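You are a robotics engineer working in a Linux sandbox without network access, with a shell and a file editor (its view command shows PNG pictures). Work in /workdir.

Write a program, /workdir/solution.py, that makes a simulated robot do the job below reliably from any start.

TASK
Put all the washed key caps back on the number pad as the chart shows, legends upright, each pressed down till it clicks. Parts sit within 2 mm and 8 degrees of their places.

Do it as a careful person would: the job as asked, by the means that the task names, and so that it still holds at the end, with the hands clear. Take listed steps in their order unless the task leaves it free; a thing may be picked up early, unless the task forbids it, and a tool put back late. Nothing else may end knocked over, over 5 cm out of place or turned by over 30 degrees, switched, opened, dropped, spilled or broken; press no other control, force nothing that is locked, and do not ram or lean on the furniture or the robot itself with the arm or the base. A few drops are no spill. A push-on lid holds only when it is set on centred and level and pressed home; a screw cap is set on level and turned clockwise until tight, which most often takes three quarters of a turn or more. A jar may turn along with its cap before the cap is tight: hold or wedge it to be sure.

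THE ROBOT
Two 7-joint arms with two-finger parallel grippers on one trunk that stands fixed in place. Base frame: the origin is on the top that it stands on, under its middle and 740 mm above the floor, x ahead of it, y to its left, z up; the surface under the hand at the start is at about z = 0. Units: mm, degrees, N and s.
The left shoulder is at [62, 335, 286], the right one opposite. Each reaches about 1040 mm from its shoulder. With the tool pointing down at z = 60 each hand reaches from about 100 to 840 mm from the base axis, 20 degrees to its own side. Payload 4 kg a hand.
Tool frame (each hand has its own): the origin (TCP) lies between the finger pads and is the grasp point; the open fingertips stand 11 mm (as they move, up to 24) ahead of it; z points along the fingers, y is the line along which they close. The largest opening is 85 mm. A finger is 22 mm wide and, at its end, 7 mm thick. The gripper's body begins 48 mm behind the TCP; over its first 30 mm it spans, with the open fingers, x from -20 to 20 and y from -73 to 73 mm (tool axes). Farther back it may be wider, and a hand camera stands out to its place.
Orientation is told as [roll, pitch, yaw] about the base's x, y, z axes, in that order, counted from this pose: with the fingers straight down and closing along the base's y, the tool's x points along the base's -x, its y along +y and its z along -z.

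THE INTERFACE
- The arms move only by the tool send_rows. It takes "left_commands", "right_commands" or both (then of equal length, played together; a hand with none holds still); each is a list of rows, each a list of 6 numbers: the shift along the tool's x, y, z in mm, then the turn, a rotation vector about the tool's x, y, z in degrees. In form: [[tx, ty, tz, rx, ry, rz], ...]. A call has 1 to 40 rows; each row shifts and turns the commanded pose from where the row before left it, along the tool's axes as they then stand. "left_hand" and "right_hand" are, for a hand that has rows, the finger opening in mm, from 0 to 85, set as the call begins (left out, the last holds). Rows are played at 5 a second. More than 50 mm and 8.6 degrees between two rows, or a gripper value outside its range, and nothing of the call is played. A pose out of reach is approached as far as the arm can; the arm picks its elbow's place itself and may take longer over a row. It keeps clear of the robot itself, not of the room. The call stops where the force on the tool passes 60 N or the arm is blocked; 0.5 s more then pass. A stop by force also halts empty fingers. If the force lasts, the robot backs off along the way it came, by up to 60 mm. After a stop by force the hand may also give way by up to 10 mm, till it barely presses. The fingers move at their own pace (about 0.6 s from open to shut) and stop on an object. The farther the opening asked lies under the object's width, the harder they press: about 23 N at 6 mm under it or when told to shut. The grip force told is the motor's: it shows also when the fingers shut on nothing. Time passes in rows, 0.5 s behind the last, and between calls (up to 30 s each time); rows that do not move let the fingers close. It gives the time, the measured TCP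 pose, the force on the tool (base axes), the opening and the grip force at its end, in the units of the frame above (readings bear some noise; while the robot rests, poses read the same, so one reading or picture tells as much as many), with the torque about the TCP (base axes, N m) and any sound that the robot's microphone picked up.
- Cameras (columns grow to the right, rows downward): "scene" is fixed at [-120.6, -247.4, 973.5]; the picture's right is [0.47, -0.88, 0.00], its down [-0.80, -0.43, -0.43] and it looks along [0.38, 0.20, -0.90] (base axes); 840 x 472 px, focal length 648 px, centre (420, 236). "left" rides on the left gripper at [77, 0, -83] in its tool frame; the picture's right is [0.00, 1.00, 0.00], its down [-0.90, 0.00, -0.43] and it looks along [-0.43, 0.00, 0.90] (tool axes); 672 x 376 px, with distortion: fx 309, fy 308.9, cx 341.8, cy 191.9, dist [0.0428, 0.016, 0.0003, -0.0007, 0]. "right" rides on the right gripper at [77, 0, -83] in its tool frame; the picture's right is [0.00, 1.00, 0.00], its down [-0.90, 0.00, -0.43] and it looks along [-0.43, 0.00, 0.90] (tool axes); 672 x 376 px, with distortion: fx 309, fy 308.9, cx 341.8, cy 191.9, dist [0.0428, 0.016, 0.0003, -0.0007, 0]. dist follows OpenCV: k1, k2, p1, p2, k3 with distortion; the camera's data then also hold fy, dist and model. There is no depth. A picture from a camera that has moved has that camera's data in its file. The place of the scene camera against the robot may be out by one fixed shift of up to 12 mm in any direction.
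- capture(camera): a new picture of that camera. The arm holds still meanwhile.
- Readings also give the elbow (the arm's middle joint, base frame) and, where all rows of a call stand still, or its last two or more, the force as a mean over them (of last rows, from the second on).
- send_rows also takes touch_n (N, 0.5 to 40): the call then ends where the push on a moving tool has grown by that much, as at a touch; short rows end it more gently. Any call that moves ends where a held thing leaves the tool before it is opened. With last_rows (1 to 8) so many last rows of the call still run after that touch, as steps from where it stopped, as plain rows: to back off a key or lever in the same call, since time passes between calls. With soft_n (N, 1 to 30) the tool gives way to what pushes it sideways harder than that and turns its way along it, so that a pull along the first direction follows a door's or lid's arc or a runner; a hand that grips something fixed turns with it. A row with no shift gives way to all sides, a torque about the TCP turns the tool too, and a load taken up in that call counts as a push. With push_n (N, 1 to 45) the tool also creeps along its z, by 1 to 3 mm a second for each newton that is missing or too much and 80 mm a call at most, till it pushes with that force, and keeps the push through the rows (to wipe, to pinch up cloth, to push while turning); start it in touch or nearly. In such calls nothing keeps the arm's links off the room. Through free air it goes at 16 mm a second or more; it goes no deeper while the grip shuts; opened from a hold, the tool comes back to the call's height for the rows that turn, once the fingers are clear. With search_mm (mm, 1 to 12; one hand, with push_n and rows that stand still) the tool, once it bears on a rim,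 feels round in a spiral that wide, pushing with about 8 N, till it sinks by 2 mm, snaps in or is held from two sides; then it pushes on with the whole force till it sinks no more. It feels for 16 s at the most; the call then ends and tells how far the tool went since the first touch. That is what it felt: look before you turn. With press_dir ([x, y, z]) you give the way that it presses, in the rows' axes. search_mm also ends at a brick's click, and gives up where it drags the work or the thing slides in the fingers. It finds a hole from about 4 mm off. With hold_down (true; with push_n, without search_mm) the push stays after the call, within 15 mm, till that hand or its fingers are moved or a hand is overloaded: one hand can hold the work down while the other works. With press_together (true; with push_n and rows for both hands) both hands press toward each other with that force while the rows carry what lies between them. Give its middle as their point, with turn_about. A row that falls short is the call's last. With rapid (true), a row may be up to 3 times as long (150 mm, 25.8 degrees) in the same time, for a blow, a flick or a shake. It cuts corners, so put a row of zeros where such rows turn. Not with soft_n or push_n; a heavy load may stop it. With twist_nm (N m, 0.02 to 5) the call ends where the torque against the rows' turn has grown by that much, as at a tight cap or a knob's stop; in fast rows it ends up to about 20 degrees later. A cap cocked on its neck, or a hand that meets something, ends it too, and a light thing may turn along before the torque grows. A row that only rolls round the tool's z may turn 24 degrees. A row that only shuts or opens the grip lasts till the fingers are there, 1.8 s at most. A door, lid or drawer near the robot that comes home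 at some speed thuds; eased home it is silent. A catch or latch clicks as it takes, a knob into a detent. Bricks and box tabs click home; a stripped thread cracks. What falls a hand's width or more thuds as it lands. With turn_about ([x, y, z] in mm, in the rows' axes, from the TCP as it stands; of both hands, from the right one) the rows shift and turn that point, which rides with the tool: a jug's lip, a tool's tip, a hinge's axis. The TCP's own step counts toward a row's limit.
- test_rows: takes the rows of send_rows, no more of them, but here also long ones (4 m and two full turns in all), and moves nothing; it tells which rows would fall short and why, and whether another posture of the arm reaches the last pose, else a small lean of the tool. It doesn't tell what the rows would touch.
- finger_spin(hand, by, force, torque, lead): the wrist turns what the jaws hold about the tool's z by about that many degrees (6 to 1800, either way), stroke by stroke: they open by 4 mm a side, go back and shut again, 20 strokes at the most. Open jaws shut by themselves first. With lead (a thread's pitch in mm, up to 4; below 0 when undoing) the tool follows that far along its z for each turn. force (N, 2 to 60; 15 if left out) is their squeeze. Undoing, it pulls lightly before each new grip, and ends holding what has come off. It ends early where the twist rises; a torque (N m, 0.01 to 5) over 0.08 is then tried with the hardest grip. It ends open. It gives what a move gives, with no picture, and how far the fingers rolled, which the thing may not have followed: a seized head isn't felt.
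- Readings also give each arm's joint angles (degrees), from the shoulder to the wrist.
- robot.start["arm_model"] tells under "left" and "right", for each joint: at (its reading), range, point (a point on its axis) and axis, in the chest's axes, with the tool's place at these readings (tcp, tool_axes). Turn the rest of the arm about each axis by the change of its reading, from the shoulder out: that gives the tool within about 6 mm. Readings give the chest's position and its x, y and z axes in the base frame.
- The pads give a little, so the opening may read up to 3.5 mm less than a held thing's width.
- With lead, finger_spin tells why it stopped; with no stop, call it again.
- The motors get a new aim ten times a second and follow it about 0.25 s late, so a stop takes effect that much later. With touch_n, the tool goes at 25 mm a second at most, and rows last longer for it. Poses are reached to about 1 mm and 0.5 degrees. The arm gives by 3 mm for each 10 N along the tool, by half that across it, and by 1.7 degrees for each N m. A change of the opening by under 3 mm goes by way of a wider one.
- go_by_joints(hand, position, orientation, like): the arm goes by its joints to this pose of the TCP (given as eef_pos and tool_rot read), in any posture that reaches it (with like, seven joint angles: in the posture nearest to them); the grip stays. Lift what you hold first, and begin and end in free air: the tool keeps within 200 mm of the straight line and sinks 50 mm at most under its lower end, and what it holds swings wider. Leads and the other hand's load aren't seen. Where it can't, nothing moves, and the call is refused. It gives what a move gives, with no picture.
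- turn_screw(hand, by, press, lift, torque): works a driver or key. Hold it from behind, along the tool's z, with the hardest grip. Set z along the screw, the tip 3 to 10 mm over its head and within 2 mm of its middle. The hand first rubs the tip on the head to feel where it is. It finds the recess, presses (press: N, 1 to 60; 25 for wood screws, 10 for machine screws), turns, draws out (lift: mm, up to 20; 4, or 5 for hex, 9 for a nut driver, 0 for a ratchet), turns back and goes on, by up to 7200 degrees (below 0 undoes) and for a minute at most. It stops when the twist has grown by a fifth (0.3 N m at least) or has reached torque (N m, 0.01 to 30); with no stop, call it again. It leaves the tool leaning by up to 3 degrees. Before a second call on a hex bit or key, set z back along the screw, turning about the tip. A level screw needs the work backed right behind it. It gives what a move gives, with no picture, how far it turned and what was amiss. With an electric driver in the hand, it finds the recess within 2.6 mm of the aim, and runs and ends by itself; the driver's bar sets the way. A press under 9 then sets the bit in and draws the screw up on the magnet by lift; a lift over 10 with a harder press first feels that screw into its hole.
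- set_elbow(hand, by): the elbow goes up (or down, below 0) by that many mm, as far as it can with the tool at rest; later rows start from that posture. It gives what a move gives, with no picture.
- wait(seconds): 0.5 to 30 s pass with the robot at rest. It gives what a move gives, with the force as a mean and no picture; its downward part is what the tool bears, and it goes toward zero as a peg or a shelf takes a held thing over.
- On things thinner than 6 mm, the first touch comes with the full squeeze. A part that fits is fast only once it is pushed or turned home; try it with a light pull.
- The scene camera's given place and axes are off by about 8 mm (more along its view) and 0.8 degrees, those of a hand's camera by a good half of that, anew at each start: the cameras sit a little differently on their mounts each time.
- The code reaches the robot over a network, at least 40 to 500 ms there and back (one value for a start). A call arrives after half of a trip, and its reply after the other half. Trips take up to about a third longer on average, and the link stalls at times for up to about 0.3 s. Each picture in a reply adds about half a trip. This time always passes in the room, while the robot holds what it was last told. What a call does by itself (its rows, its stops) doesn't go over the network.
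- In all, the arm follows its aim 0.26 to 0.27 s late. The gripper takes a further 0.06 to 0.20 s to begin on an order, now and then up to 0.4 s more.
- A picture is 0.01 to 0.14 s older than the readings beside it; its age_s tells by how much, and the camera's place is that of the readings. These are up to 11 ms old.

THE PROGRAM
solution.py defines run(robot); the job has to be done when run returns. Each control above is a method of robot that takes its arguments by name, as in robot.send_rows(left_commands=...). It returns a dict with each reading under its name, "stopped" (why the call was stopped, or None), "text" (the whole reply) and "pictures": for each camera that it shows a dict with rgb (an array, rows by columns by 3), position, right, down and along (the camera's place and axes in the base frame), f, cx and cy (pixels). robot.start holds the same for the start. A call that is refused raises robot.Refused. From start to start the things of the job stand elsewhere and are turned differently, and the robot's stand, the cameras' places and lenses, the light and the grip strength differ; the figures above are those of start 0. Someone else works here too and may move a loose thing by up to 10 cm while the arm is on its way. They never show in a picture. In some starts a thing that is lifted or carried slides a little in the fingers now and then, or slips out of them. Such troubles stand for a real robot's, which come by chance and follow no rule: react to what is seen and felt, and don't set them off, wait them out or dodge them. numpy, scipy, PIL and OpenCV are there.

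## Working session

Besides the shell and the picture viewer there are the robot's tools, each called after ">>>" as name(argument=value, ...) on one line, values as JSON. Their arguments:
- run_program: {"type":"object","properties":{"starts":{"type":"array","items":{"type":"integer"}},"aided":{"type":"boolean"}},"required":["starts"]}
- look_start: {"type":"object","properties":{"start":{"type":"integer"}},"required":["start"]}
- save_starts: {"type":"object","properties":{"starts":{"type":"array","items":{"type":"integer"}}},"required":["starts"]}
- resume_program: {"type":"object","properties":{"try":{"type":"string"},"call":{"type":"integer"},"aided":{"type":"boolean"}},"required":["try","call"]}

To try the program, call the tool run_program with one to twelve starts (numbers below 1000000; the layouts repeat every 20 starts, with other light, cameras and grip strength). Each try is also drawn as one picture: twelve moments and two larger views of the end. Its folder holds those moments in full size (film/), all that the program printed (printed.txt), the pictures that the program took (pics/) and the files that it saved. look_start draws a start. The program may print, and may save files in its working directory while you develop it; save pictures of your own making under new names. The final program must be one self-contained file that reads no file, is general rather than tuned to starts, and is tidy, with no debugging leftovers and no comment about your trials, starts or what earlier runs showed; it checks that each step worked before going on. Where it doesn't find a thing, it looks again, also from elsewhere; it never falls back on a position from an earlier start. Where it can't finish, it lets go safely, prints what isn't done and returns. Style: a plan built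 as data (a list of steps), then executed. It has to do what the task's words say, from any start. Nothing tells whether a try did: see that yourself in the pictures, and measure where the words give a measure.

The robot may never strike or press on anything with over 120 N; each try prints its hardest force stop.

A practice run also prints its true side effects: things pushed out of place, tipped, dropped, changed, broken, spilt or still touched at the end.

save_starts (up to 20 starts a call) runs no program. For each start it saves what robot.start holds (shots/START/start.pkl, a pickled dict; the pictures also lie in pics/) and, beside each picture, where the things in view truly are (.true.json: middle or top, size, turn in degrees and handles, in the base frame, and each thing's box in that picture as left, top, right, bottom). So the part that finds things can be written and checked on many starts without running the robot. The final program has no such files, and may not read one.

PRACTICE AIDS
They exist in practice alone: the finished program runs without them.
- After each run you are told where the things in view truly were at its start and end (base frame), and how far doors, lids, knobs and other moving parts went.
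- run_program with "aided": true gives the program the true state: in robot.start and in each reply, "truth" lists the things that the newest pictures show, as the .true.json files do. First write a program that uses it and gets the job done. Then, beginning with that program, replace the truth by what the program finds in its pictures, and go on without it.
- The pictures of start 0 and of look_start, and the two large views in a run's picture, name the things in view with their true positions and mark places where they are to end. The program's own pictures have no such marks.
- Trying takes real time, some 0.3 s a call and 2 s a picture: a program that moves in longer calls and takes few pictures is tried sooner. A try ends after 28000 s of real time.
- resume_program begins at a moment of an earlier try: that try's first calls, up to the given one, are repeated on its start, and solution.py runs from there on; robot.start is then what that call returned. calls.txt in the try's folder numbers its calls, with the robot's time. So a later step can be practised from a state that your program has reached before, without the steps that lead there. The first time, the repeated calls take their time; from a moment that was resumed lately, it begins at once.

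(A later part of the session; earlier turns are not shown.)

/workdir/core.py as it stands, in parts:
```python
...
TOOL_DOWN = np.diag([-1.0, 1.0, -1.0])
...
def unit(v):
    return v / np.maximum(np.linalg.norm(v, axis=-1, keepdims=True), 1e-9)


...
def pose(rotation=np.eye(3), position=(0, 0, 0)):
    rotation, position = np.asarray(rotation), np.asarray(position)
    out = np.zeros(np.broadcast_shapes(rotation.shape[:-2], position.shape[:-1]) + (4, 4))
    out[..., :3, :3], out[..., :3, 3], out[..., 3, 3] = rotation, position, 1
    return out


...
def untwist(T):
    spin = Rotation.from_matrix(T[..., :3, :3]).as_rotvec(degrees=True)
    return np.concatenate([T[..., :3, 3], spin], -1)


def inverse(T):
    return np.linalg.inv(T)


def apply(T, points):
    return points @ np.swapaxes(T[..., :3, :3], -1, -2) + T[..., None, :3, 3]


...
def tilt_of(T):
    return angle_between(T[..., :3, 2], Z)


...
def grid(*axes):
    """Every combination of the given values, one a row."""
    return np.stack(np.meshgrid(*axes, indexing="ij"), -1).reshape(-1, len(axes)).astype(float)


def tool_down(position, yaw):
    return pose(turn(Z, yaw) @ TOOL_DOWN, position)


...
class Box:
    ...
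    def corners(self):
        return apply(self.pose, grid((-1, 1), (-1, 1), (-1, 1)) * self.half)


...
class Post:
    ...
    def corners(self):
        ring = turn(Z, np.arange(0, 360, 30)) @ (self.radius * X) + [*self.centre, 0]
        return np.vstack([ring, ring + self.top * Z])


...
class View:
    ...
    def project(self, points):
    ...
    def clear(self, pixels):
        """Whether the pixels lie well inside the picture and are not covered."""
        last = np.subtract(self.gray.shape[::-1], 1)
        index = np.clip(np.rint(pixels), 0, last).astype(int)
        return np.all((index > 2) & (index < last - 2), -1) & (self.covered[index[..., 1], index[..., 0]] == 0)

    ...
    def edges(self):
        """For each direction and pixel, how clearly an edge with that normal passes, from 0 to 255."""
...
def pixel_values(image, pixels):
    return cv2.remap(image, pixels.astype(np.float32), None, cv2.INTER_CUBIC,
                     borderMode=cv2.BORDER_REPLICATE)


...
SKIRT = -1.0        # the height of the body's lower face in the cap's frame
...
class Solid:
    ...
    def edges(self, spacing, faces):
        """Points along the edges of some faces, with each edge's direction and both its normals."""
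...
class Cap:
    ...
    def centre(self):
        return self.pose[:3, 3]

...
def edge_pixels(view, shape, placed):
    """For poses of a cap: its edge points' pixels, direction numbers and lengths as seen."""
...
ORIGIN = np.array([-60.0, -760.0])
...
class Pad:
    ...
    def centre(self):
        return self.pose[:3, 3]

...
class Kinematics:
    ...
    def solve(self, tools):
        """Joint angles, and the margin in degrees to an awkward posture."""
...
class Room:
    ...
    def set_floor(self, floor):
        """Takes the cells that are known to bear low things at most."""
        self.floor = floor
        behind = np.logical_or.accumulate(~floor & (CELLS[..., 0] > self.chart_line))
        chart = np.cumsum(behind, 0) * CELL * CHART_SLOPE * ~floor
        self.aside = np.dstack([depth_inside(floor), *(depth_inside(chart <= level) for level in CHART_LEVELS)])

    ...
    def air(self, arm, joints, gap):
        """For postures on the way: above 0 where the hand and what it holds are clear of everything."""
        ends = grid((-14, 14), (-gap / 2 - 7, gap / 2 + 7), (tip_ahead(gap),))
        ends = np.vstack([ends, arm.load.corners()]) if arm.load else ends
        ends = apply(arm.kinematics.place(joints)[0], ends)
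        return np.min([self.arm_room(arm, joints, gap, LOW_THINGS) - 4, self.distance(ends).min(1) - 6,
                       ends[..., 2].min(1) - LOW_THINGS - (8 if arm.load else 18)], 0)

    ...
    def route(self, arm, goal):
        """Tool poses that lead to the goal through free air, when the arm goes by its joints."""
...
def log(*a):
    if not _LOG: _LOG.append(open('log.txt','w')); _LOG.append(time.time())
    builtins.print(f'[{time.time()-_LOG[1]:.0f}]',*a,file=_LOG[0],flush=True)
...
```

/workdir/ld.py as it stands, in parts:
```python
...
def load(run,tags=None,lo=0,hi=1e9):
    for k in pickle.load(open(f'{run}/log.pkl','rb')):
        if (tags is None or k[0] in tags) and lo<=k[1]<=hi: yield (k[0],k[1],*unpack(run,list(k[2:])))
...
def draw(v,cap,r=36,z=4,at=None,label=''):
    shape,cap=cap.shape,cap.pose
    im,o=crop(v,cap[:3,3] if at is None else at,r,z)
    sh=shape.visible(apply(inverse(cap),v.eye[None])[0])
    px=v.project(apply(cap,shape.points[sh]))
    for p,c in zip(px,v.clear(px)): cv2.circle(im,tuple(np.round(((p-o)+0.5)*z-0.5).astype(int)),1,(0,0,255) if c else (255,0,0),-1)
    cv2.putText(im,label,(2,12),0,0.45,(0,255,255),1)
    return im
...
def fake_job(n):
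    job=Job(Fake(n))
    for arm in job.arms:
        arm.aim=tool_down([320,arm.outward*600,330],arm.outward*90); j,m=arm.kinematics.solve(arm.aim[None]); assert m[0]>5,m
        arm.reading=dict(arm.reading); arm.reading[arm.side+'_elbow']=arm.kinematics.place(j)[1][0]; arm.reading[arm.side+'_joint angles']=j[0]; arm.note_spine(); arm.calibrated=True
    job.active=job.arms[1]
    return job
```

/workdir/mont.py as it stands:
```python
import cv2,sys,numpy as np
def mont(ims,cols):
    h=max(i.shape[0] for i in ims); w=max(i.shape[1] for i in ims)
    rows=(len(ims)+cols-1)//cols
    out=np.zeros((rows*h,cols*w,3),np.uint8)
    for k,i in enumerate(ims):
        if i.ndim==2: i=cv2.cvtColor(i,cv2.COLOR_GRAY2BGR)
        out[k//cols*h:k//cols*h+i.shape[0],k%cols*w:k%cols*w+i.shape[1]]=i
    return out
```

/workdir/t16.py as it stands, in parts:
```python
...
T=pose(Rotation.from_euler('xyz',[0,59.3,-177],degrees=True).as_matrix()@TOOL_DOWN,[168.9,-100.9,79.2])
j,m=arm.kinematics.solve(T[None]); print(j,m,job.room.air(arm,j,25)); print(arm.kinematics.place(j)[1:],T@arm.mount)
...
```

```bash
cd /workdir && cat ld.py; tail -12 runs/013_start41/calls.txt | cut -c1-300; ls runs/013_start41; awk '/identify 2 5 square/{f=1} f' runs/013_start59/log.txt | grep -n -E 'STEP lay #653' | head -2;  awk '/STEP lay #653/{f=1} f' runs/013_start59/log.txt | head -60 | cut -c1-200
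```

```text
import pickle,numpy as np,cv2,glob,time,sys
from core import *
from mont import mont
def mkview(d):
    v=View.__new__(View); v.__dict__.update({k:x for k,x in d.items() if k!='png'}); v.rgb=cv2.imdecode(d['png'],-1).astype(np.float32); v.gray=v.rgb.mean(2); v.covered=np.zeros(v.gray.shape,np.uint8); v.glow=0.
    return v.behind(apply(v.tool,finger_hulls(v.gap)))
def load_old(run,tags=None):
    return [(k[0],[mkview(d) for d in k[1]],*k[2:]) for k in pickle.load(open(f'{run}/log.pkl','rb')) if tags is None or k[0] in tags]
import functools
@functools.cache
def picmap(run):
    caps=[int(l.split()[0]) for l in open(f'{run}/calls.txt') if 'capture' in l]
    files=sorted((f for f in glob.glob(f'{run}/pics/*.png') if not f.split('/')[-1].startswith('000')),key=lambda f:int(f.split('/')[-1].split('_')[0]))
    assert len(caps)==len(files),(len(caps),len(files))
    return dict(zip(caps,files))
def unpack(run,x):
    if isinstance(x,tuple) and isinstance(x[0],str):
        if x[0]=='view':
            v=View.__new__(View); v.__dict__.update(x[1]); v.rgb=cv2.imread(picmap(run)[v.n])[...,::-1].astype(np.float32); v.gray=v.rgb.mean(2); v.covered=cv2.imdecode(x[2],-1); return v
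        if x[0]=='cap': return Cap(SHAPES[x[1]],*x[2:])
        if x[0]=='pad': return Pad(*x[1:])
    return [unpack(run,y) for y in x] if isinstance(x,list) else x
def load(run,tags=None,lo=0,hi=1e9):
    for k in pickle.load(open(f'{run}/log.pkl','rb')):
        if (tags is None or k[0] in tags) and lo<=k[1]<=hi: yield (k[0],k[1],*unpack(run,list(k[2:])))
def crop(v,p,r=40,z=3):
    u=v.project(np.array(p,float)); im=cv2.getRectSubPix(v.rgb,(2*r,2*r),(float(round(u[0])-0.5),float(round(u[1])-0.5)))
    return np.clip(cv2.resize(im,None,fx=z,fy=z,interpolation=cv2.INTER_CUBIC),0,255).astype(np.uint8)[:,:,::-1].copy(), np.round(u)-r
RUNS=['runs/007_start22','runs/007_start29','runs/008_start24','runs/008_start26','runs/008_start27','runs/008_start33','runs/008_start36']
def draw(v,cap,r=36,z=4,at=None,label=''):
    shape,cap=cap.shape,cap.pose
    im,o=crop(v,cap[:3,3] if at is None else at,r,z)
    sh=shape.visible(apply(inverse(cap),v.eye[None])[0])
    px=v.project(apply(cap,shape.points[sh]))
    for p,c in zip(px,v.clear(px)): cv2.circle(im,tuple(np.round(((p-o)+0.5)*z-0.5).astype(int)),1,(0,0,255) if c else (255,0,0),-1)
    cv2.putText(im,label,(2,12),0,0.45,(0,255,255),1)
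    return im
NAMES=dict(lock='Num Lock',slash='/',star='*',back='Back',seven='7',eight='8',nine='9',minus='-',four='4',five='5',six='6',plus='+',one='1',two='2',three='3',enter='Enter',zero='0',point='Del')
def name_of(t): return NAMES.get(t['name'].split()[0])
class Fake:
    Refused=Exception
    def __init__(s,n): s.start=pickle.load(open(f'shots/{n}/start.pkl','rb'))
def fake_job(n):
    job=Job(Fake(n))
    for arm in job.arms:
        arm.aim=tool_down([320,arm.outward*600,330],arm.outward*90); j,m=arm.kinematics.solve(arm.aim[None]); assert m[0]>5,m
        arm.reading=dict(arm.reading); arm.reading[arm.side+'_elbow']=arm.kinematics.place(j)[1][0]; arm.reading[arm.side+'_joint angles']=j[0]; arm.note_spine(); arm.calibrated=True
    job.active=job.arms[1]
    return job
513 1305.2 s send_rows
514 1308.1 s go_by_joints
515 1311.0 s send_rows
516 1311.1 s capture
517 1314.9 s send_rows
518 1315.7 s send_rows
519 1317.3 s send_rows
520 1318.6 s send_rows
521 1325.9 s send_rows
522 1331.0 s send_rows
523 1332.5 s send_rows
524 1333.5 s send_rows
calls.txt
film
film.png
log.pkl
log.txt
pics
printed.txt
solution.py
[1692] STEP lay #653 (array([ 382., -282.,   13.]), '5')
[1700]   #654 go_b l   t=1909.7 7.8s [ 274.4 -290.2   94.9] [ 0.1 45.1 75.1] F [-0.1  0.2 -0.1] gap 17.9   dj 2 
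[1703]   #655 send l 22 ch_n=2.5 t=1914.8 3.3s [ 274.6 -290.1   43.7] [ 0.1 45.1 75.1] F [ 0.2 -0.6  0.4] gap 17.9 TOUCH  
[1703]  lower 3.62 miss [-0.18 -0.17]
[1704]   #656 send l 3 hand=25 t=1916.4 0.8s [ 274.2 -289.2   43.7] [ 0.1 45.1 75.1] F [-0.3  0.3 -0.5] gap 24.8   
[1705]   #657 send l 2  t=1917.6 0.6s [ 274.7 -289.3   92.2] [ 0.  45.1 75.1] F [-0.8 -0.3 -0.6] gap 24.8   
[1705] STEP examine #657 (array([ 272., -300.,   21.]), '5')
[1708]   #658 go_b l   t=1923.0 2.7s [ 276.4 -289.4  123. ] [ 0.2  0.1 59.9] F [ 0.3 -1.6  1. ] gap 24.8   dj 2 
[1708]   #659 go_b l   t=1924.3 0.6s [ 275.6 -290.    73.6] [ 0.2  0.1 59.9] F [-0.3 -0.2  0.3] gap 24.8   dj 1 
[1709]   #660 send l 3 hand=85 t=1926.1 0.8s [ 275.7 -289.9   73.7] [ 0.2  0.1 59.9] F [-0.5  0.1  0.3] gap 85.2   
[1714]   #662 go_b l   t=1933.7 4.4s [ 261.3 -302.3   73.8] [  0.1  -0.1 179.8] F [ 0.5 -0.2  0.3] gap 85.2   dj 1 
[1717]  identify 2 5 square [ 271.6 -299.9   21.2] tilt 52.7 m 0.91 sh 0.83 sc 29.2 1.5s
[1717]  grip right straight lean 53 hold [ 0.   0.  28.7] open 25.0 hover 50 cost 5.3 neighbours [] 0.2s
[1717] STEP pick #663 (array([ 272., -300.,   21.]), '5')
[1719]   #664 go_b l   t=1937.3 1.8s [ 359.8 -219.6  200.5] [  0.2  -0.1 179.8] F [-0.8 -0.4  0.2] gap 85.2   dj 0 
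[1725]   #665 go_b l   t=1946.9 5.8s [359.6 439.6 330.7] [-0.2  0.  90. ] F [0.5 0.  0. ] gap 85.2   dj 4 
[1726]   #666 go_b l   t=1949.3 1.3s [320.1 600.7 330.3] [-0.2  0.  90.1] F [ 0.2 -0.3 -0.1] gap 85.2   dj 2 
[1727]   #667 send r 3 hand=25 t=1951.3 1.3s [ 319.8 -600.2  330.2] [  0.2   0.2 -90.1] F [-0.9 -0.5  0.1] gap 25.6   
[1731]   #668 go_b r   t=1959.0 3.7s [ 265.6 -321.9   89.3] [  0.2 -52.6  74.6] F [ 0.8 -0.1  0.7] gap 25.6   dj 1 
[1732]   seen 5 square [ 270.6 -304.    21.2] tilt 52.8 m 0.92 sh 0.82 sc 25.6
[1732]  again [-1.  -4.1 -0.   0.1 -0.   2.1]
[1734]   #670 send r 16 ch_n=3 t=1963.7 2.1s [ 265.1 -325.5   39.1] [  0.2 -52.6  76.6] F [0.2 0.6 0.3] gap 25.6   
[1734]  lower 0.13 miss [-0.34  0.72]
[1735]   #671 send r 3 hand=0 t=1965.5 1.0s [ 265.2 -325.4   39.1] [  0.2 -52.6  76.6] F [ 0.   0.  -0.6] gap 0.1   
[1736]   #672 send r 3 hand=25 t=1967.3 1.0s [ 265.2 -325.5   39.1] [  0.2 -52.6  76.6] F [-0.2  0.6 -0.4] gap 24.9   
[1736] PRINT Trouble in the step pick: the fingers didn't close on the cap.
[1736] STEP examine #672 (array([ 272., -300.,   21.]), '5')
[1737]   #673 send r 1  t=1968.3 0.6s [ 264.9 -325.3   72.1] [  0.1 -52.5  76.7] F [ 1.1 -0.4 -0.4] gap 24.9   
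[1739]   #674 go_b r   t=1971.7 1.7s [ 299.9 -329.6  110.3] [  0.1 -14.8 165.1] F [-0.7 -0.8 -0.6] gap 24.9   dj 1 
[1740]   #675 go_b r   t=1973.3 0.9s [ 274.9 -297.1   69.1] [ -0.1 -15.  165. ] F [ 0.5 -1.3  0.2] gap 24.9   dj 1 
[1741]   #676 send r 3 hand=85 t=1975.3 1.6s [ 274.9 -297.    69.1] [  0. -15. 165.] F [0.3 0.1 0.7] gap 85.2   
[1743]   #678 go_b r   t=1978.3 1.3s [ 269.5 -296.7   69. ] [   0.   -14.9 -119.8] F [-0.1 -1.4 -0.6] gap 85.2   dj 1 
[1746]  identify 2 5 square [ 271.3 -298.8   21.2] tilt 52.7 m 0.91 sh 0.79 sc 21.8 1.7s
[1747]  grip right straight lean 53 hold [ 0.   0.  28.7] open 25.0 hover 50 cost 4.9 neighbours [] 0.3s
[1747] STEP pick #679 (array([ 272., -300.,   21.]), '5')
[1748]   #680 send r 3 hand=25 t=1982.2 1.4s [ 269.6 -296.4   69.2] [   0.   -15.  -119.9] F [-0.1 -0.3 -0.1] gap 24.7   
[1749]   #681 go_b r   t=1984.7 1.1s [ 300.4 -330.4  110.9] [  0.  -15.  164.9] F [ 0.1 -0.2 -0.3] gap 24.7   dj 1 
[1751]   #682 go_b r   t=1988.0 1.6s [ 266.3 -321.3   88.7] [  0.2 -52.6  77.5] F [ 0.5  0.4 -0.5] gap 24.7   dj 2 
[1753]   seen 5 square [ 270.5 -302.    21.2] tilt 52.8 m 0.93 sh 0.80 sc 25.2
[1753]  again [-0.8 -3.1 -0.1  0.1 -0.   2.1]
[1755]   #684 send r 15 ch_n=3 t=1992.8 2.1s [ 266.7 -323.7   39.3] [  0.  -52.7  79.8] F [ 0.7  0.  -0.9] gap 24.7   
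[1755]  lower 0.34 miss [0.18 0.78]
[1756]   #685 send r 3 hand=0 t=1994.4 0.9s [ 266.6 -323.7   39.3] [  0.1 -52.6  79.8] F [ 0.3 -0.2 -0.1] gap 0.2   
[1757]   #686 send r 3 hand=25 t=1996.2 1.0s [ 266.6 -323.7   39.3] [  0.  -52.6  79.8] F [ 0.   0.  -1.2] gap 24.7   
[1757] PRINT Trouble in the step pick: the fingers didn't close on the cap.
[1757] STEP examine #686 (array([ 272., -300.,   21.]), '5')
[1757]   #687 send r 1  t=1997.2 0.5s [ 267.6 -323.5   72.5] [  0.  -52.5  79.8] F [-0.5  0.2  0.6] gap 24.7   
[1759]   #688 go_b r   t=2000.5 1.9s [ 300.4 -330.2  110.5] [  0.1 -15.  164.9] F [-0.4  0.7  0.1] gap 24.7   dj 0 
[1760]   #689 go_b r   t=2002.1 0.9s [ 275.4 -296.9   69.4] [  0.2 -15.1 164.8] F [ 0.4 -0.8 -0.7] gap 24.7   dj 0 
[1761]   #690 send r 3 hand=85 t=2003.9 0.9s [ 275.3 -296.9   69.2] [  0.1 -15.  164.8] F [ 0.7 -0.4  0.5] gap 85.2   
[1763]   #692 go_b r   t=2006.9 1.3s [ 269.2 -295.9   69.5] [   0.1  -15.  -119.8] F [-0.1 -0.3 -0.4] gap 85.2   dj 1 
[1767]  identify 2 5 square [ 272.5 -297.2   21.2] tilt 52.7 m 0.93 sh 0.80 sc 22.4 2.0s
[1768]  grip right straight lean 53 hold [ 0.   0.  28.7] open 25.0 hover 50 cost 4.6 neighbours [] 0.3s
[1768] STEP pick #693 (array([ 272., -300.,   21.]), '5')
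[1769]   #694 send r 3 hand=25 t=2011.3 1.4s [ 269.2 -296.    69.4] [   0.1  -15.  -120. ] F [ 0.6  0.1 -0.6] gap 24.9   
[1771]   #695 go_b r   t=2013.8 1.0s [ 300.3 -330.   110.1] [ -0.2 -14.9 165.1] F [0.2 1.1 0. ] gap 24.9   dj 1 
[1772]   #696 go_b r   t=2017.0 1.4s [ 267.7 -319.8   89.4] [ -0.1 -52.8  79.8] F [ 0.7  0.1 -0.3] gap 24.9   dj 2 
[1773]   seen 5 square [ 271.9 -300.6   21.2] tilt 52.7 m 0.94 sh 0.83 sc 26.3
[1773]  again [-0.6 -3.3 -0.1  0.  -0.   0.4]
[1775]   #698 send r 16 ch_n=3 t=2021.7 2.4s [ 267.8 -323.1   39.5] [  0.  -52.8  80.3] F [-0.3  0.2 -0.4] gap 24.9   
```

```bash
cd /workdir && cat > t17.py <<'E'
from ld import *
ims=[]
for run in sorted(glob.glob('runs/013_*')+glob.glob('runs/01[01]_*')):
    try: L=list(load(run,['identify']))
    except Exception as e: print(run,e); continue
    for _,n,views,cap,place,pad in L:
        if cap.name is None and cap.share>0.44 and cap.score>7:
            v=views[0]
            ims.append(draw(v,cap,r=50,z=2,label=f'{run[-2:]} {n} {cap.shape.name[:2]} {cap.share:.2f} {cap.score:.0f}'))
            print(run,n,cap.shape.name,cap.centre.round(),round(tilt_of(cap.pose)),round(cap.share,2),round(cap.score,1))
print(len(ims))
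while len(ims)%7: ims.append(ims[0]*0)
cv2.imwrite('v/a.png',np.vstack([np.hstack(ims[i:i+7]) for i in range(0,len(ims),7)]))
E
python t17.py
```

```text
runs/011_start40 112 wide [354. 244.  10.] 177 0.44 10.7
runs/011_start40 136 wide [260. 207.   9.] 180 0.44 9.5
runs/011_start40 694 wide [  44. -533.    9.] 176 0.5 13.3
runs/011_start40 704 wide [ 124. -523.    9.] 180 0.47 12.2
runs/011_start40 723 wide [ 124. -523.    9.] 180 0.47 12.9
runs/011_start40 738 wide [ 124. -524.    8.] 176 0.5 13.8
runs/011_start40 801 square [211. -67.   9.] 180 0.73 20.3
runs/011_start40 827 square [ 273. -289.   22.] 97 0.61 11.4
runs/011_start42 244 square [185. 148.   9.] 180 0.7 19.0
runs/011_start42 768 wide [ 123. -424.    9.] 176 0.49 13.7
runs/011_start42 776 wide [  44. -423.    9.] 175 0.51 14.1
runs/011_start42 794 wide [ 124. -424.    9.] 180 0.49 12.8
runs/013_start41 512 square [ 440. -255.    9.] 97 0.6 13.6
runs/013_start48 751 wide [  -6. -572.    9.] 180 0.49 13.3
runs/013_start48 764 square [341. 123.   9.] 97 0.64 14.3
runs/013_start48 840 wide [  73. -572.    9.] 180 0.54 18.3
runs/013_start48 848 wide [ 111. -616.    9.] 175 0.48 11.8
runs/013_start48 880 wide [  74. -573.    9.] 177 0.52 15.3
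runs/013_start50 253 square [269.  -3.   9.] 97 0.65 14.2
runs/013_start50 608 wide [  44. -472.    8.] 175 0.48 12.4
runs/013_start50 616 wide [ 123. -472.    9.] 180 0.5 14.9
runs/013_start50 716 wide [ 124. -472.   10.] 176 0.46 10.9
runs/013_start50 729 wide [454. 240.  10.] 94 0.45 9.0
runs/013_start50 868 wide [  44. -472.    9.] 173 0.49 13.1
runs/013_start50 876 wide [ 123. -471.    9.] 180 0.5 15.7
runs/013_start50 909 wide [ 124. -472.    9.] 180 0.5 15.4
runs/013_start50 919 wide [453. 243.  10.] 173 0.46 10.9
runs/013_start59 330 square [ 301. -223.    9.] 97 0.62 14.5
runs/013_start59 727 wide [ 124. -573.    9.] 180 0.49 13.1
runs/013_start59 735 wide [  43. -573.    9.] 172 0.55 18.7
runs/013_start59 779 wide [ 166. -618.    9.] 180 0.47 11.4
runs/013_start59 826 wide [455. 144.   9.] 180 0.48 13.0
32
```

View /workdir/v/a.png

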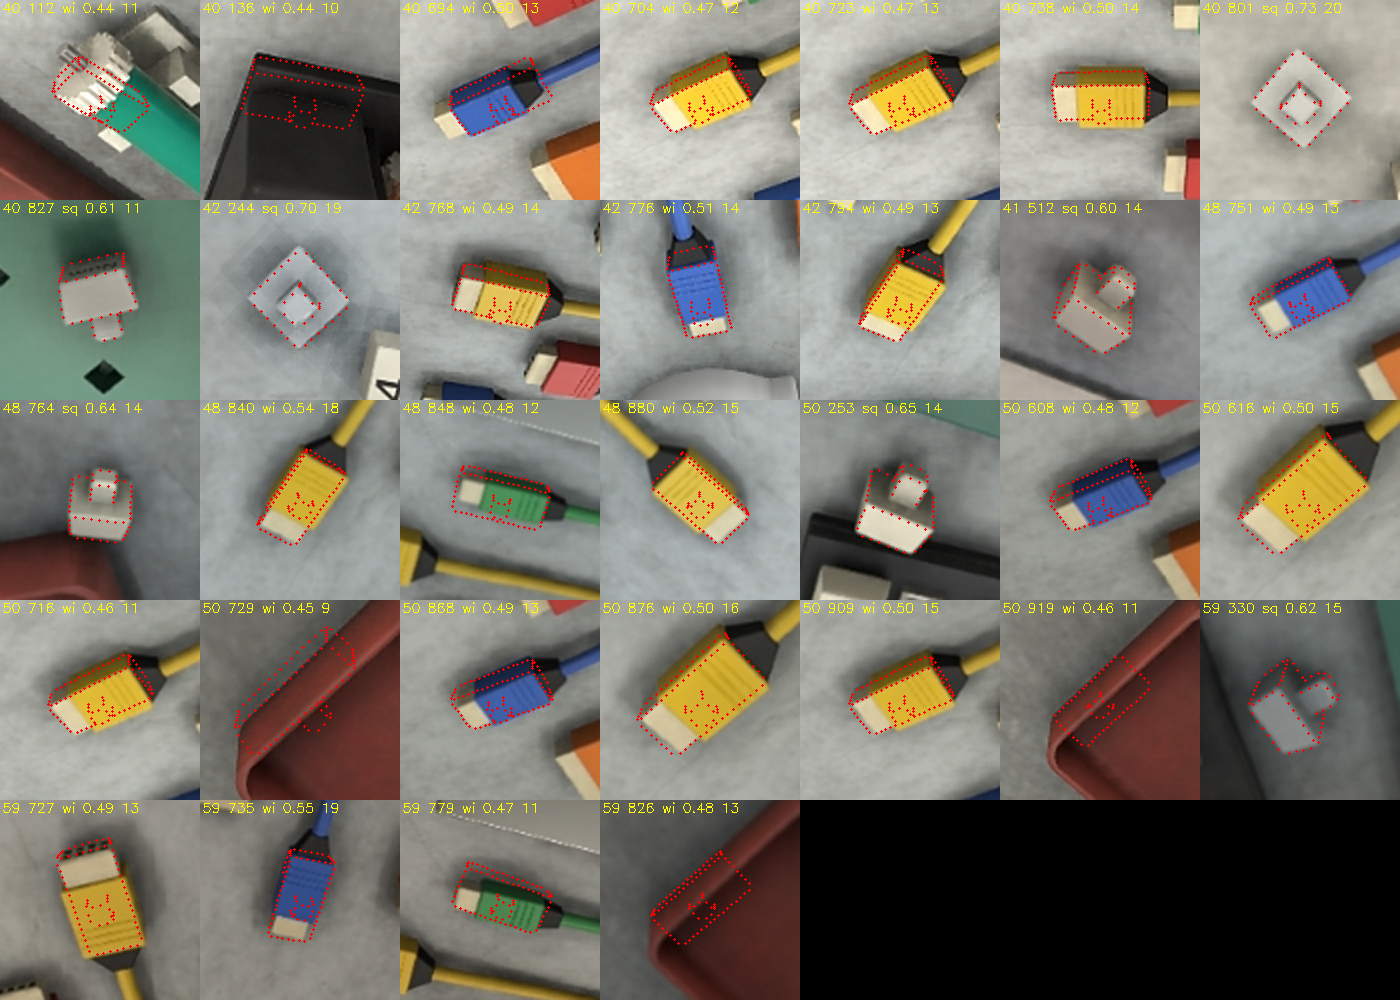

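```bash
cd /workdir && cat t16.py; cat > t18.py <<'E'
from ld import *
def stem_share(views,cap):
    found=whole=1e-6
    stem=cap.shape.points[:,2]<SKIRT-0.5
    for view in views:
        pixels,direction,length=edge_pixels(view,cap.shape,cap.pose); length=length*stem
        column,row=np.rint(pixels[length>0]).astype(int).T
        found+=length[length>0]@view.edges[direction[length>0],row,column]/255; whole+=length.sum()
    return found/whole,whole
def chroma(views,cap):
    b=cap.shape.body; out=[]
    u,v=grid(np.linspace(.12,.88,6),np.linspace(.2,.8,4)).T[...,None]
    for view in views:
        eye=apply(inverse(cap.pose),view.eye[None])[0]
        for f,n in zip(b.faces,b.normals):
            if n[2]>0.9: continue
            a,bb,c,d=b.corners[f]; p=(a*(1-u)+bb*u)*(1-v)+(d*(1-u)+c*u)*v
            if unit(eye-p.mean(0))@n>0.3:
                px=view.project(apply(cap.pose,p)); ok=view.clear(px)
                rgb=np.log(np.maximum(pixel_values(view.rgb,px[None])[0],0)+15)[ok]
                out.append(rgb[:,[0,2]]-rgb[:,[1]])
    if not out: return None
    out=np.vstack(out); m=np.median(out,0)
    return m.round(2),np.percentile(np.linalg.norm(out-m,axis=1),85).round(2),len(out)
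for run in sorted(glob.glob('runs/013_*')+glob.glob('runs/01[01]_*')):
    for _,n,views,cap,place,pad in load(run,['identify']):
        if (cap.name is None and cap.share>0.44 and cap.score>7) or (cap.name and (tilt_of(cap.pose)>40 or cap.name in('Enter','0'))):
            s=stem_share(views,cap)
            print(run[-2:],n,cap.name,cap.shape.name,round(tilt_of(cap.pose)),round(cap.share,2),round(cap.score,1),'stem',round(s[0],2),round(s[1]),chroma(views,cap))
E
python t18.py
```

```text
from ld import *
np.set_printoptions(suppress=True,precision=1,linewidth=200)
job=fake_job(0); arm=job.arms[1]
k=list(load('runs/011_start40',['floor']))[-1]
job.room.chart_line=410; job.room.set_floor(np.unpackbits(k[2])[:380*700].reshape(380,700)>0)
T=pose(Rotation.from_euler('xyz',[0,59.3,-177],degrees=True).as_matrix()@TOOL_DOWN,[168.9,-100.9,79.2])
j,m=arm.kinematics.solve(T[None]); print(j,m,job.room.air(arm,j,25)); print(arm.kinematics.place(j)[1:],T@arm.mount)
arm.aim=T; arm.reading['right_joint angles']=j[0]; arm.reading['right_finger_gap']=25
try: print(untwist(np.array(job.room.route(arm,tool_down([320,-600,330],-90)))))
except Trouble as e: print(e)
print(np.array(job.robot.start['arm_model']['right']['range']))
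40 112 None wide 177 0.44 10.7 stem 0.19 48 (array([ 0.01, -0.12], dtype=float32), np.float32(1.2), 168)
40 136 None wide 180 0.44 9.5 stem 0.16 49 (array([ 0.02, -0.04], dtype=float32), np.float32(0.04), 192)
40 457 5 square 53 0.72 22.6 stem 0.53 20 (array([ 0.06, -0.14], dtype=float32), np.float32(0.04), 96)
40 501 0 wide 0 0.77 39.6 stem 1.0 0 (array([ 0.06, -0.16], dtype=float32), np.float32(0.01), 24)
40 611 Enter tall 0 0.87 39.7 stem 1.0 0 (array([-0.31,  0.36], dtype=float32), np.float32(0.12), 48)
40 694 None wide 176 0.5 13.3 stem 0.23 48 (array([-0.29,  0.45], dtype=float32), np.float32(0.56), 168)
40 704 None wide 180 0.47 12.2 stem 0.18 48 (array([ 0.16, -0.94], dtype=float32), np.float32(0.75), 168)
40 723 None wide 180 0.47 12.9 stem 0.17 52 (array([ 0.17, -0.87], dtype=float32), np.float32(0.71), 192)
40 738 None wide 176 0.5 13.8 stem 0.14 47 (array([ 0.16, -0.9 ], dtype=float32), np.float32(0.75), 168)
40 801 None square 180 0.73 20.3 stem 0.52 48 (array([ 0.01, -0.06], dtype=float32), np.float32(0.03), 144)
40 827 None square 97 0.61 11.4 stem 0.53 32 (array([-0.03, -0.06], dtype=float32), np.float32(0.06), 168)
40 846 Num Lock square 97 0.72 19.4 stem 0.73 28 (array([-0.02, -0.04], dtype=float32), np.float32(0.07), 144)
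40 866 Num Lock square 53 0.84 25.2 stem 0.64 8 (array([-0.01, -0.03], dtype=float32), np.float32(0.06), 72)
40 879 Num Lock square 53 0.85 25.0 stem 0.59 8 (array([-0.01, -0.03], dtype=float32), np.float32(0.06), 72)
40 927 3 square 97 0.76 20.3 stem 0.73 25 (array([ 0.03, -0.1 ], dtype=float32), np.float32(0.06), 120)
42 244 None square 180 0.7 19.0 stem 0.53 48 (array([-0.03, -0.  ], dtype=float32), np.float32(0.03), 168)
42 265 - square 97 0.79 23.2 stem 0.74 24 (array([-0.03, -0.  ], dtype=float32), np.float32(0.03), 96)
42 282 - square 53 0.79 28.4 stem 0.43 7 (array([-0.02, -0.  ], dtype=float32), np.float32(0.05), 72)
42 349 0 wide 0 0.86 48.0 stem 0.97 2 (array([ 0.03, -0.11], dtype=float32), np.float32(0.01), 24)
42 366 0 wide 0 0.93 48.9 stem 1.0 0 (array([ 0.01, -0.13], dtype=float32), np.float32(0.02), 48)
42 495 Enter tall 0 0.87 44.4 stem 1.0 0 (array([-0.33,  0.36], dtype=float32), np.float32(0.02), 24)
42 545 7 square 53 0.79 24.3 stem 0.58 16 (array([ 0.02, -0.09], dtype=float32), np.float32(0.02), 72)
42 768 None wide 176 0.49 13.7 stem 0.16 52 (array([ 0.14, -0.72], dtype=float32), np.float32(0.73), 192)
42 776 None wide 175 0.51 14.1 stem 0.21 49 (array([-0.27,  0.44], dtype=float32), np.float32(0.54), 192)
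42 794 None wide 180 0.49 12.8 stem 0.17 47 (array([ 0.15, -0.88], dtype=float32), np.float32(0.73), 168)
42 838 * square 53 0.66 18.2 stem 0.21 11 (array([-0.02, -0.04], dtype=float32), np.float32(0.03), 72)
41 191 0 wide 0 0.86 45.2 stem 1.0 0 (array([ 0.06, -0.1 ], dtype=float32), np.float32(0.03), 72)
41 371 Enter tall 0 0.84 38.1 stem 0.93 2 (array([-0.28,  0.39], dtype=float32), np.float32(0.08), 72)
41 512 None square 97 0.6 13.6 stem 0.52 44 (array([ 0.05, -0.07], dtype=float32), np.float32(0.06), 168)
48 409 7 square 97 0.7 19.8 stem 0.36 28 (array([ 0.02, -0.09], dtype=float32), np.float32(0.04), 144)
48 424 7 square 53 0.81 27.9 stem 0.42 7 (array([ 0.  , -0.08], dtype=float32), np.float32(0.04), 72)
48 462 Enter tall 0 0.81 30.4 stem 0.37 4 (array([-0.33,  0.39], dtype=float32), np.float32(0.05), 72)
48 477 Enter tall 0 0.77 32.8 stem 0.21 6 (array([-0.38,  0.36], dtype=float32), np.float32(0.05), 48)
48 606 Back square 53 0.73 22.1 stem 0.43 9 (array([-0.03, -0.01], dtype=float32), np.float32(0.02), 96)
48 653 Del square 97 0.62 14.4 stem 0.58 33 (array([ 0.  , -0.07], dtype=float32), np.float32(0.03), 144)
48 668 Del square 53 0.82 29.0 stem 0.41 4 (array([ 0. , -0.1], dtype=float32), np.float32(0.04), 96)
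48 721 0 wide 0 0.85 44.1 stem 1.0 0 (array([ 0.  , -0.09], dtype=float32), np.float32(0.02), 48)
48 751 None wide 180 0.49 13.3 stem 0.16 48 (array([-0.28,  0.47], dtype=float32), np.float32(0.66), 144)
48 764 None square 97 0.64 14.3 stem 0.65 37 (array([ 0.01, -0.07], dtype=float32), np.float32(0.04), 168)
48 783 8 square 97 0.77 20.8 stem 0.69 25 (array([ 0.  , -0.09], dtype=float32), np.float32(0.05), 120)
48 799 8 square 53 0.87 31.0 stem 0.94 4 (array([ 0. , -0.1], dtype=float32), np.float32(0.04), 96)
48 840 None wide 180 0.54 18.3 stem 0.17 45 (array([ 0.14, -0.9 ], dtype=float32), np.float32(0.74), 144)
48 848 None wide 175 0.48 11.8 stem 0.2 46 (array([-0.48, -0.32], dtype=float32), np.float32(0.53), 144)
48 880 None wide 177 0.52 15.3 stem 0.13 49 (array([ 0.14, -0.94], dtype=float32), np.float32(0.77), 144)
48 983 Back square 53 0.83 23.8 stem 0.56 13 (array([-0.04,  0.  ], dtype=float32), np.float32(0.04), 72)
50 172 0 wide 0 0.85 40.6 stem 1.0 0 (array([ 0.03, -0.12], dtype=float32), np.float32(0.02), 72)
50 253 None square 97 0.65 14.2 stem 0.61 39 (array([ 0.03, -0.11], dtype=float32), np.float32(0.03), 192)
50 270 2 square 97 0.8 23.3 stem 0.75 26 (array([ 0.03, -0.11], dtype=float32), np.float32(0.05), 120)
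50 285 2 square 53 0.79 27.8 stem 0.51 7 (array([ 0.03, -0.11], dtype=float32), np.float32(0.05), 72)
50 344 Enter tall 0 0.88 48.0 stem 1.0 0 (array([-0.31,  0.36], dtype=float32), np.float32(0.06), 48)
50 608 None wide 175 0.48 12.4 stem 0.17 53 (array([-0.27,  0.43], dtype=float32), np.float32(0.55), 192)
50 616 None wide 180 0.5 14.9 stem 0.16 52 (array([ 0.16, -0.85], dtype=float32), np.float32(0.67), 192)
50 716 None wide 176 0.46 10.9 stem 0.14 48 (array([ 0.16, -0.88], dtype=float32), np.float32(0.71), 168)
50 729 None wide 94 0.45 9.0 stem 0.14 45 (array([ 0.6 , -0.13], dtype=float32), np.float32(0.08), 144)
50 868 None wide 173 0.49 13.1 stem 0.18 53 (array([-0.27,  0.43], dtype=float32), np.float32(0.57), 192)
50 876 None wide 180 0.5 15.7 stem 0.16 52 (array([ 0.16, -0.84], dtype=float32), np.float32(0.67), 192)
50 909 None wide 180 0.5 15.4 stem 0.18 52 (array([ 0.16, -0.86], dtype=float32), np.float32(0.68), 192)
50 919 None wide 173 0.46 10.9 stem 0.21 48 (array([ 0.54, -0.13], dtype=float32), np.float32(0.11), 168)
59 263 0 wide 0 0.85 44.4 stem 1.0 0 (array([ 0.03, -0.11], dtype=float32), np.float32(0.01), 24)
59 330 None square 97 0.62 14.5 stem 0.49 36 (array([-0.03, -0.01], dtype=float32), np.float32(0.03), 192)
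59 347 + square 53 0.8 27.1 stem 0.5 10 (array([-0.02, -0.01], dtype=float32), np.float32(0.02), 48)
59 386 Enter tall 0 0.82 40.6 stem 0.43 8 (array([-0.28,  0.33], dtype=float32), np.float32(0.05), 72)
59 401 Enter tall 0 0.84 42.9 stem 0.96 2 (array([-0.36,  0.34], dtype=float32), np.float32(0.07), 96)
59 426 5 square 97 0.68 16.3 stem 0.66 26 (array([ 0.02, -0.1 ], dtype=float32), np.float32(0.04), 96)
59 647 5 square 97 0.7 17.1 stem 0.7 27 (array([ 0.02, -0.1 ], dtype=float32), np.float32(0.03), 96)
59 663 5 square 53 0.83 29.2 stem 0.53 7 (array([ 0.01, -0.09], dtype=float32), np.float32(0.03), 72)
59 679 5 square 53 0.79 21.8 stem 0.57 19 (array([ 0.06, -0.14], dtype=float32), np.float32(0.03), 72)
59 693 5 square 53 0.8 22.4 stem 0.6 17 (array([ 0.06, -0.14], dtype=float32), np.float32(0.03), 72)
59 707 5 square 53 0.8 22.9 stem 0.46 17 (array([ 0.06, -0.14], dtype=float32), np.float32(0.03), 72)
59 727 None wide 180 0.49 13.1 stem 0.16 50 (array([ 0.19, -0.92], dtype=float32), np.float32(0.72), 144)
59 735 None wide 172 0.55 18.7 stem 0.17 49 (array([-0.22,  0.39], dtype=float32), np.float32(0.58), 192)
59 779 None wide 180 0.47 11.4 stem 0.25 46 (array([-0.05, -0.22], dtype=float32), np.float32(0.61), 144)
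59 826 None wide 180 0.48 13.0 stem 0.17 50 (array([ 0.55, -0.11], dtype=float32), np.float32(0.18), 192)
59 921 5 square 53 0.81 25.7 stem 0.37 12 (array([ 0.06, -0.15], dtype=float32), np.float32(0.05), 96)
59 933 5 square 53 0.81 25.4 stem 0.5 12 (array([ 0.05, -0.15], dtype=float32), np.float32(0.04), 96)
59 945 5 square 53 0.74 22.6 stem 0.52 12 (array([ 0.05, -0.15], dtype=float32), np.float32(0.03), 72)
59 957 5 square 53 0.78 25.2 stem 0.51 12 (array([ 0.06, -0.15], dtype=float32), np.float32(0.03), 72)
59 969 5 square 53 0.79 27.9 stem 0.51 12 (array([ 0.06, -0.16], dtype=float32), np.float32(0.04), 72)
```

```bash
cd /workdir && cat > t19.py <<'E'
from ld import *
run='runs/013_start50'
F=list(load(run,['floor']))
ims=[]
for k in F:
    fl=np.unpackbits(k[2])[:380*700].reshape(380,700)>0
    im=cv2.cvtColor(np.uint8(fl*255),cv2.COLOR_GRAY2BGR)
    for p in k[3]: cv2.circle(im,(int((p[1]-ORIGIN[1])/2),int((p[0]-ORIGIN[0])/2)),3,(0,0,255),-1)
    ims.append(im[::-1,::-1])
vs=[k for k in load(run,['identify']) if k[3].name=='6']
print([(k[1],k[3].centre.round(),round(tilt_of(k[3].pose))) for k in vs])
v=vs[0][2]
row=np.hstack([cv2.copyMakeBorder(x.rgb[...,::-1].astype(np.uint8),0,4,0,28,0) for x in v[:2]])
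cv2.imwrite('v/a.png',np.vstack([np.hstack(ims[:2]),np.hstack(ims[2:4]),row]))
E
python t19.py; grep -n -A12 'identify . 6 ' runs/013_start50/log.txt | tail -14 | cut -c1-200
```

```text
[(145, array([493., 172.,   9.]), 0), (577, array([493., 172.,   9.]), 0), (807, array([493., 172.,   9.]), 0), (1038, array([493., 172.,   9.]), 0)]
--
1157:[2761]  identify 2 6 square [493.1 172.    9. ] tilt 0.0 m 0.90 sh 0.83 sc 29.6 1.4s
1158-[2772]  grip left straight lean 0 hold [ 0.   6.  29.7] open 22.0 hover 50 cost 8.4 neighbours [] 9.5s
1159-[2772] STEP pick #1038 (array([494., 172.,  13.]), '6')
1160-[2777]   #1039 send l 3 hand=22 t=3345.0 5.2s [498.3 171.1 126.7] [  0.1 -15.  -90.1] F [ 0.  -0.6 -0.5] gap 21.9   
1161-[2778]   #1040 go_b l   t=3347.3 1.1s [495.6 168.5 177.3] [   0.    -0.1 -135. ] F [-0.5  0.1  0.8] gap 21.9   dj 0 
1162-[2781]   #1041 go_b l   t=3354.8 3.0s [494.1 166.1 139.2] [-0.1 -0.1 98.9] F [0.2 0.6 0.2] gap 21.9   dj 0 
1163-[2782]   #1042 go_b l   t=3356.1 0.9s [494.  166.   88.7] [ 0.  -0.1 98.9] F [0.2 0.3 0.1] gap 21.9   dj 1 
1164-[2783]   seen 6 square [492.7 171.6   9. ] tilt 0.0 m 0.90 sh 0.56 sc 16.2
1165-[2783]  again [-0.4 -0.5  0.  -0.   0.  -0.8]
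1166-[2785]   #1044 send l 15 ch_n=3 t=3360.8 1.9s [493.9 166.   38.9] [-0.1 -0.1 98.4] F [ 0.7 -0.3 -0.3] gap 21.9   
1167-[2785]  lower -0.41 miss [0.31 0.35]
1168-[2786]   #1045 send l 3 hand=0 t=3362.5 1.0s [494.  166.   39.2] [-0.1 -0.1 98.4] F [-0.6 -0.4  0.8] gap 15.6   
1169-[2787]   #1046 send l 2  t=3363.7 1.0s [493.4 166.8  89.7] [-0.1 -0.1 98.4] F [0.1 0.  0.8] gap 15.6   
```

View /workdir/v/a.png

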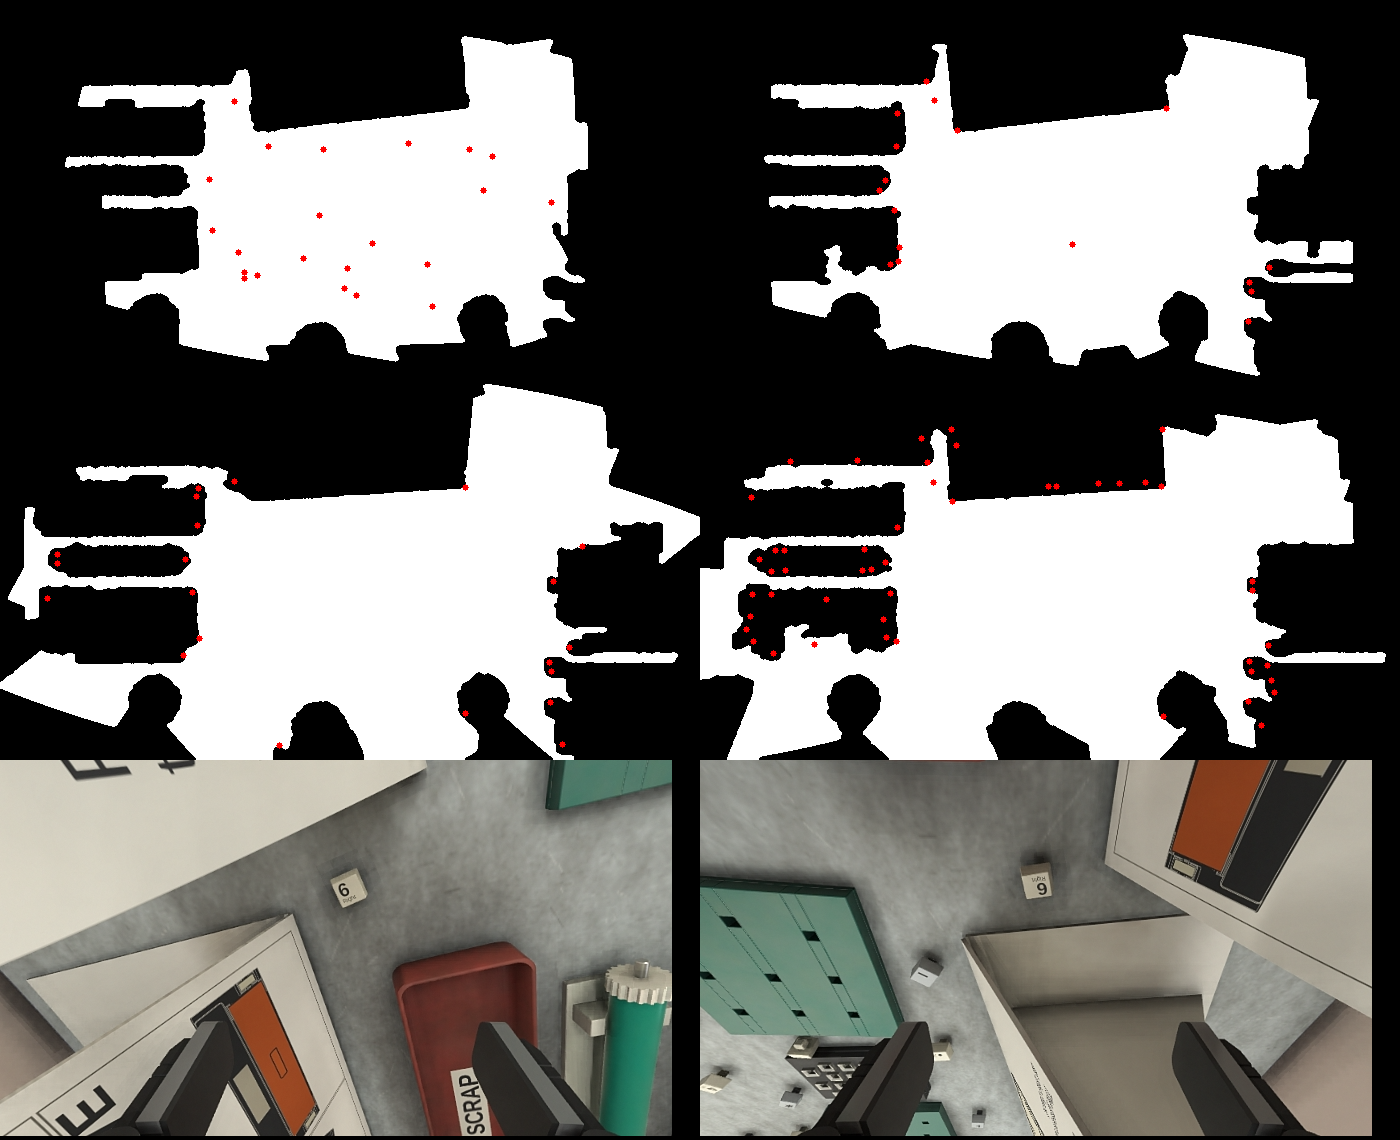

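```bash
cd /workdir && cat > t16.py <<'E'
from ld import *
np.set_printoptions(suppress=True,precision=1,linewidth=200)
job=fake_job(1); arm=job.arms[1]
k=list(load('runs/013_start41',['floor']))[-1]
job.room.chart_line=410; job.room.set_floor(np.unpackbits(k[2])[:380*700].reshape(380,700)>0)
def T(r,p): return pose(Rotation.from_euler('xyz',r,degrees=True).as_matrix()@TOOL_DOWN,p)
A=T([0.1,8.3,169.6],[439.9,-255.8,140.3]); B=T([0.1,52.3,-45.3],[284.5,116.7,89.3])
j,m=arm.kinematics.solve(np.array([A,B])); print(j,m,job.room.air(arm,j,25))
js=np.linspace(j[0],j[1],12); print(untwist(arm.kinematics.place(js)[0]))
arm.aim=B; arm.reading['right_joint angles']=j[1]; arm.reading['right_finger_gap']=25
try: print(untwist(np.array(job.room.route(arm,tool_down([320,-600,330],-90)))))
except Trouble as e: print(e)
print(np.array(job.robot.start['arm_model']['right']['range']))
E
python t16.py; grep -h REFUSED runs/01[0-3]*/log.txt | cut -d' ' -f2- | sort | uniq -c; grep -h -o 'dj [0-9]*' runs/013*/log.txt | sort -k2 -n | uniq -c | tail -12
```

```text
[[ 13.8  19.3  -0.  119.5   6.3  33.9 -29.2]
 [ 34.5  50.7  -0.   99.7 -61.5  62.4 146.8]] [19.3 21.2] [11.  18.6]
[[ 439.9 -255.8  140.3  177.9  -16.2   12.9]
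 [ 427.3 -227.   126.5 -179.    -4.    -5.7]
 [ 413.4 -196.3  114.4 -174.6  -24.     0.7]
 [ 398.7 -164.   104.2 -166.7  -42.9    5.4]
 [ 383.4 -130.5   96.  -155.9  -60.     8.4]
 [ 367.8  -95.9   89.8 -143.   -75.1    9.3]
 [ 352.2  -60.5   85.6 -128.5  -87.8    8.1]
 [ 336.9  -24.8   83.3 -113.   -98.2    4.9]
 [ 322.3   11.1   82.7  -97.1 -106.4   -0.1]
 [ 308.5   46.9   83.7  -81.1 -112.6   -6.9]
 [ 295.8   82.1   86.   -65.3 -116.9  -15.1]
 [ 284.5  116.7   89.3  -50.  -119.7  -24.6]]
[[ 302.2 -241.7  279.6  -50.  -119.7  -24.6]
 [ 320.  -600.   330.   127.3  127.3    0. ]]
[[-175.  175.]
 [-126.  126.]
 [-175.  175.]
 [   2.  145.]
 [-175.  175.]
 [-117.  117.]
 [-175.  175.]]
      6   REFUSED go_by_joints it found no way there; nothing moved
    365 dj 2
    122 dj 3
     63 dj 4
     25 dj 5
      7 dj 6
      9 dj 7
      3 dj 8
      4 dj 9
      1 dj 12
      1 dj 23
      1 dj 126
      1 dj 174
```

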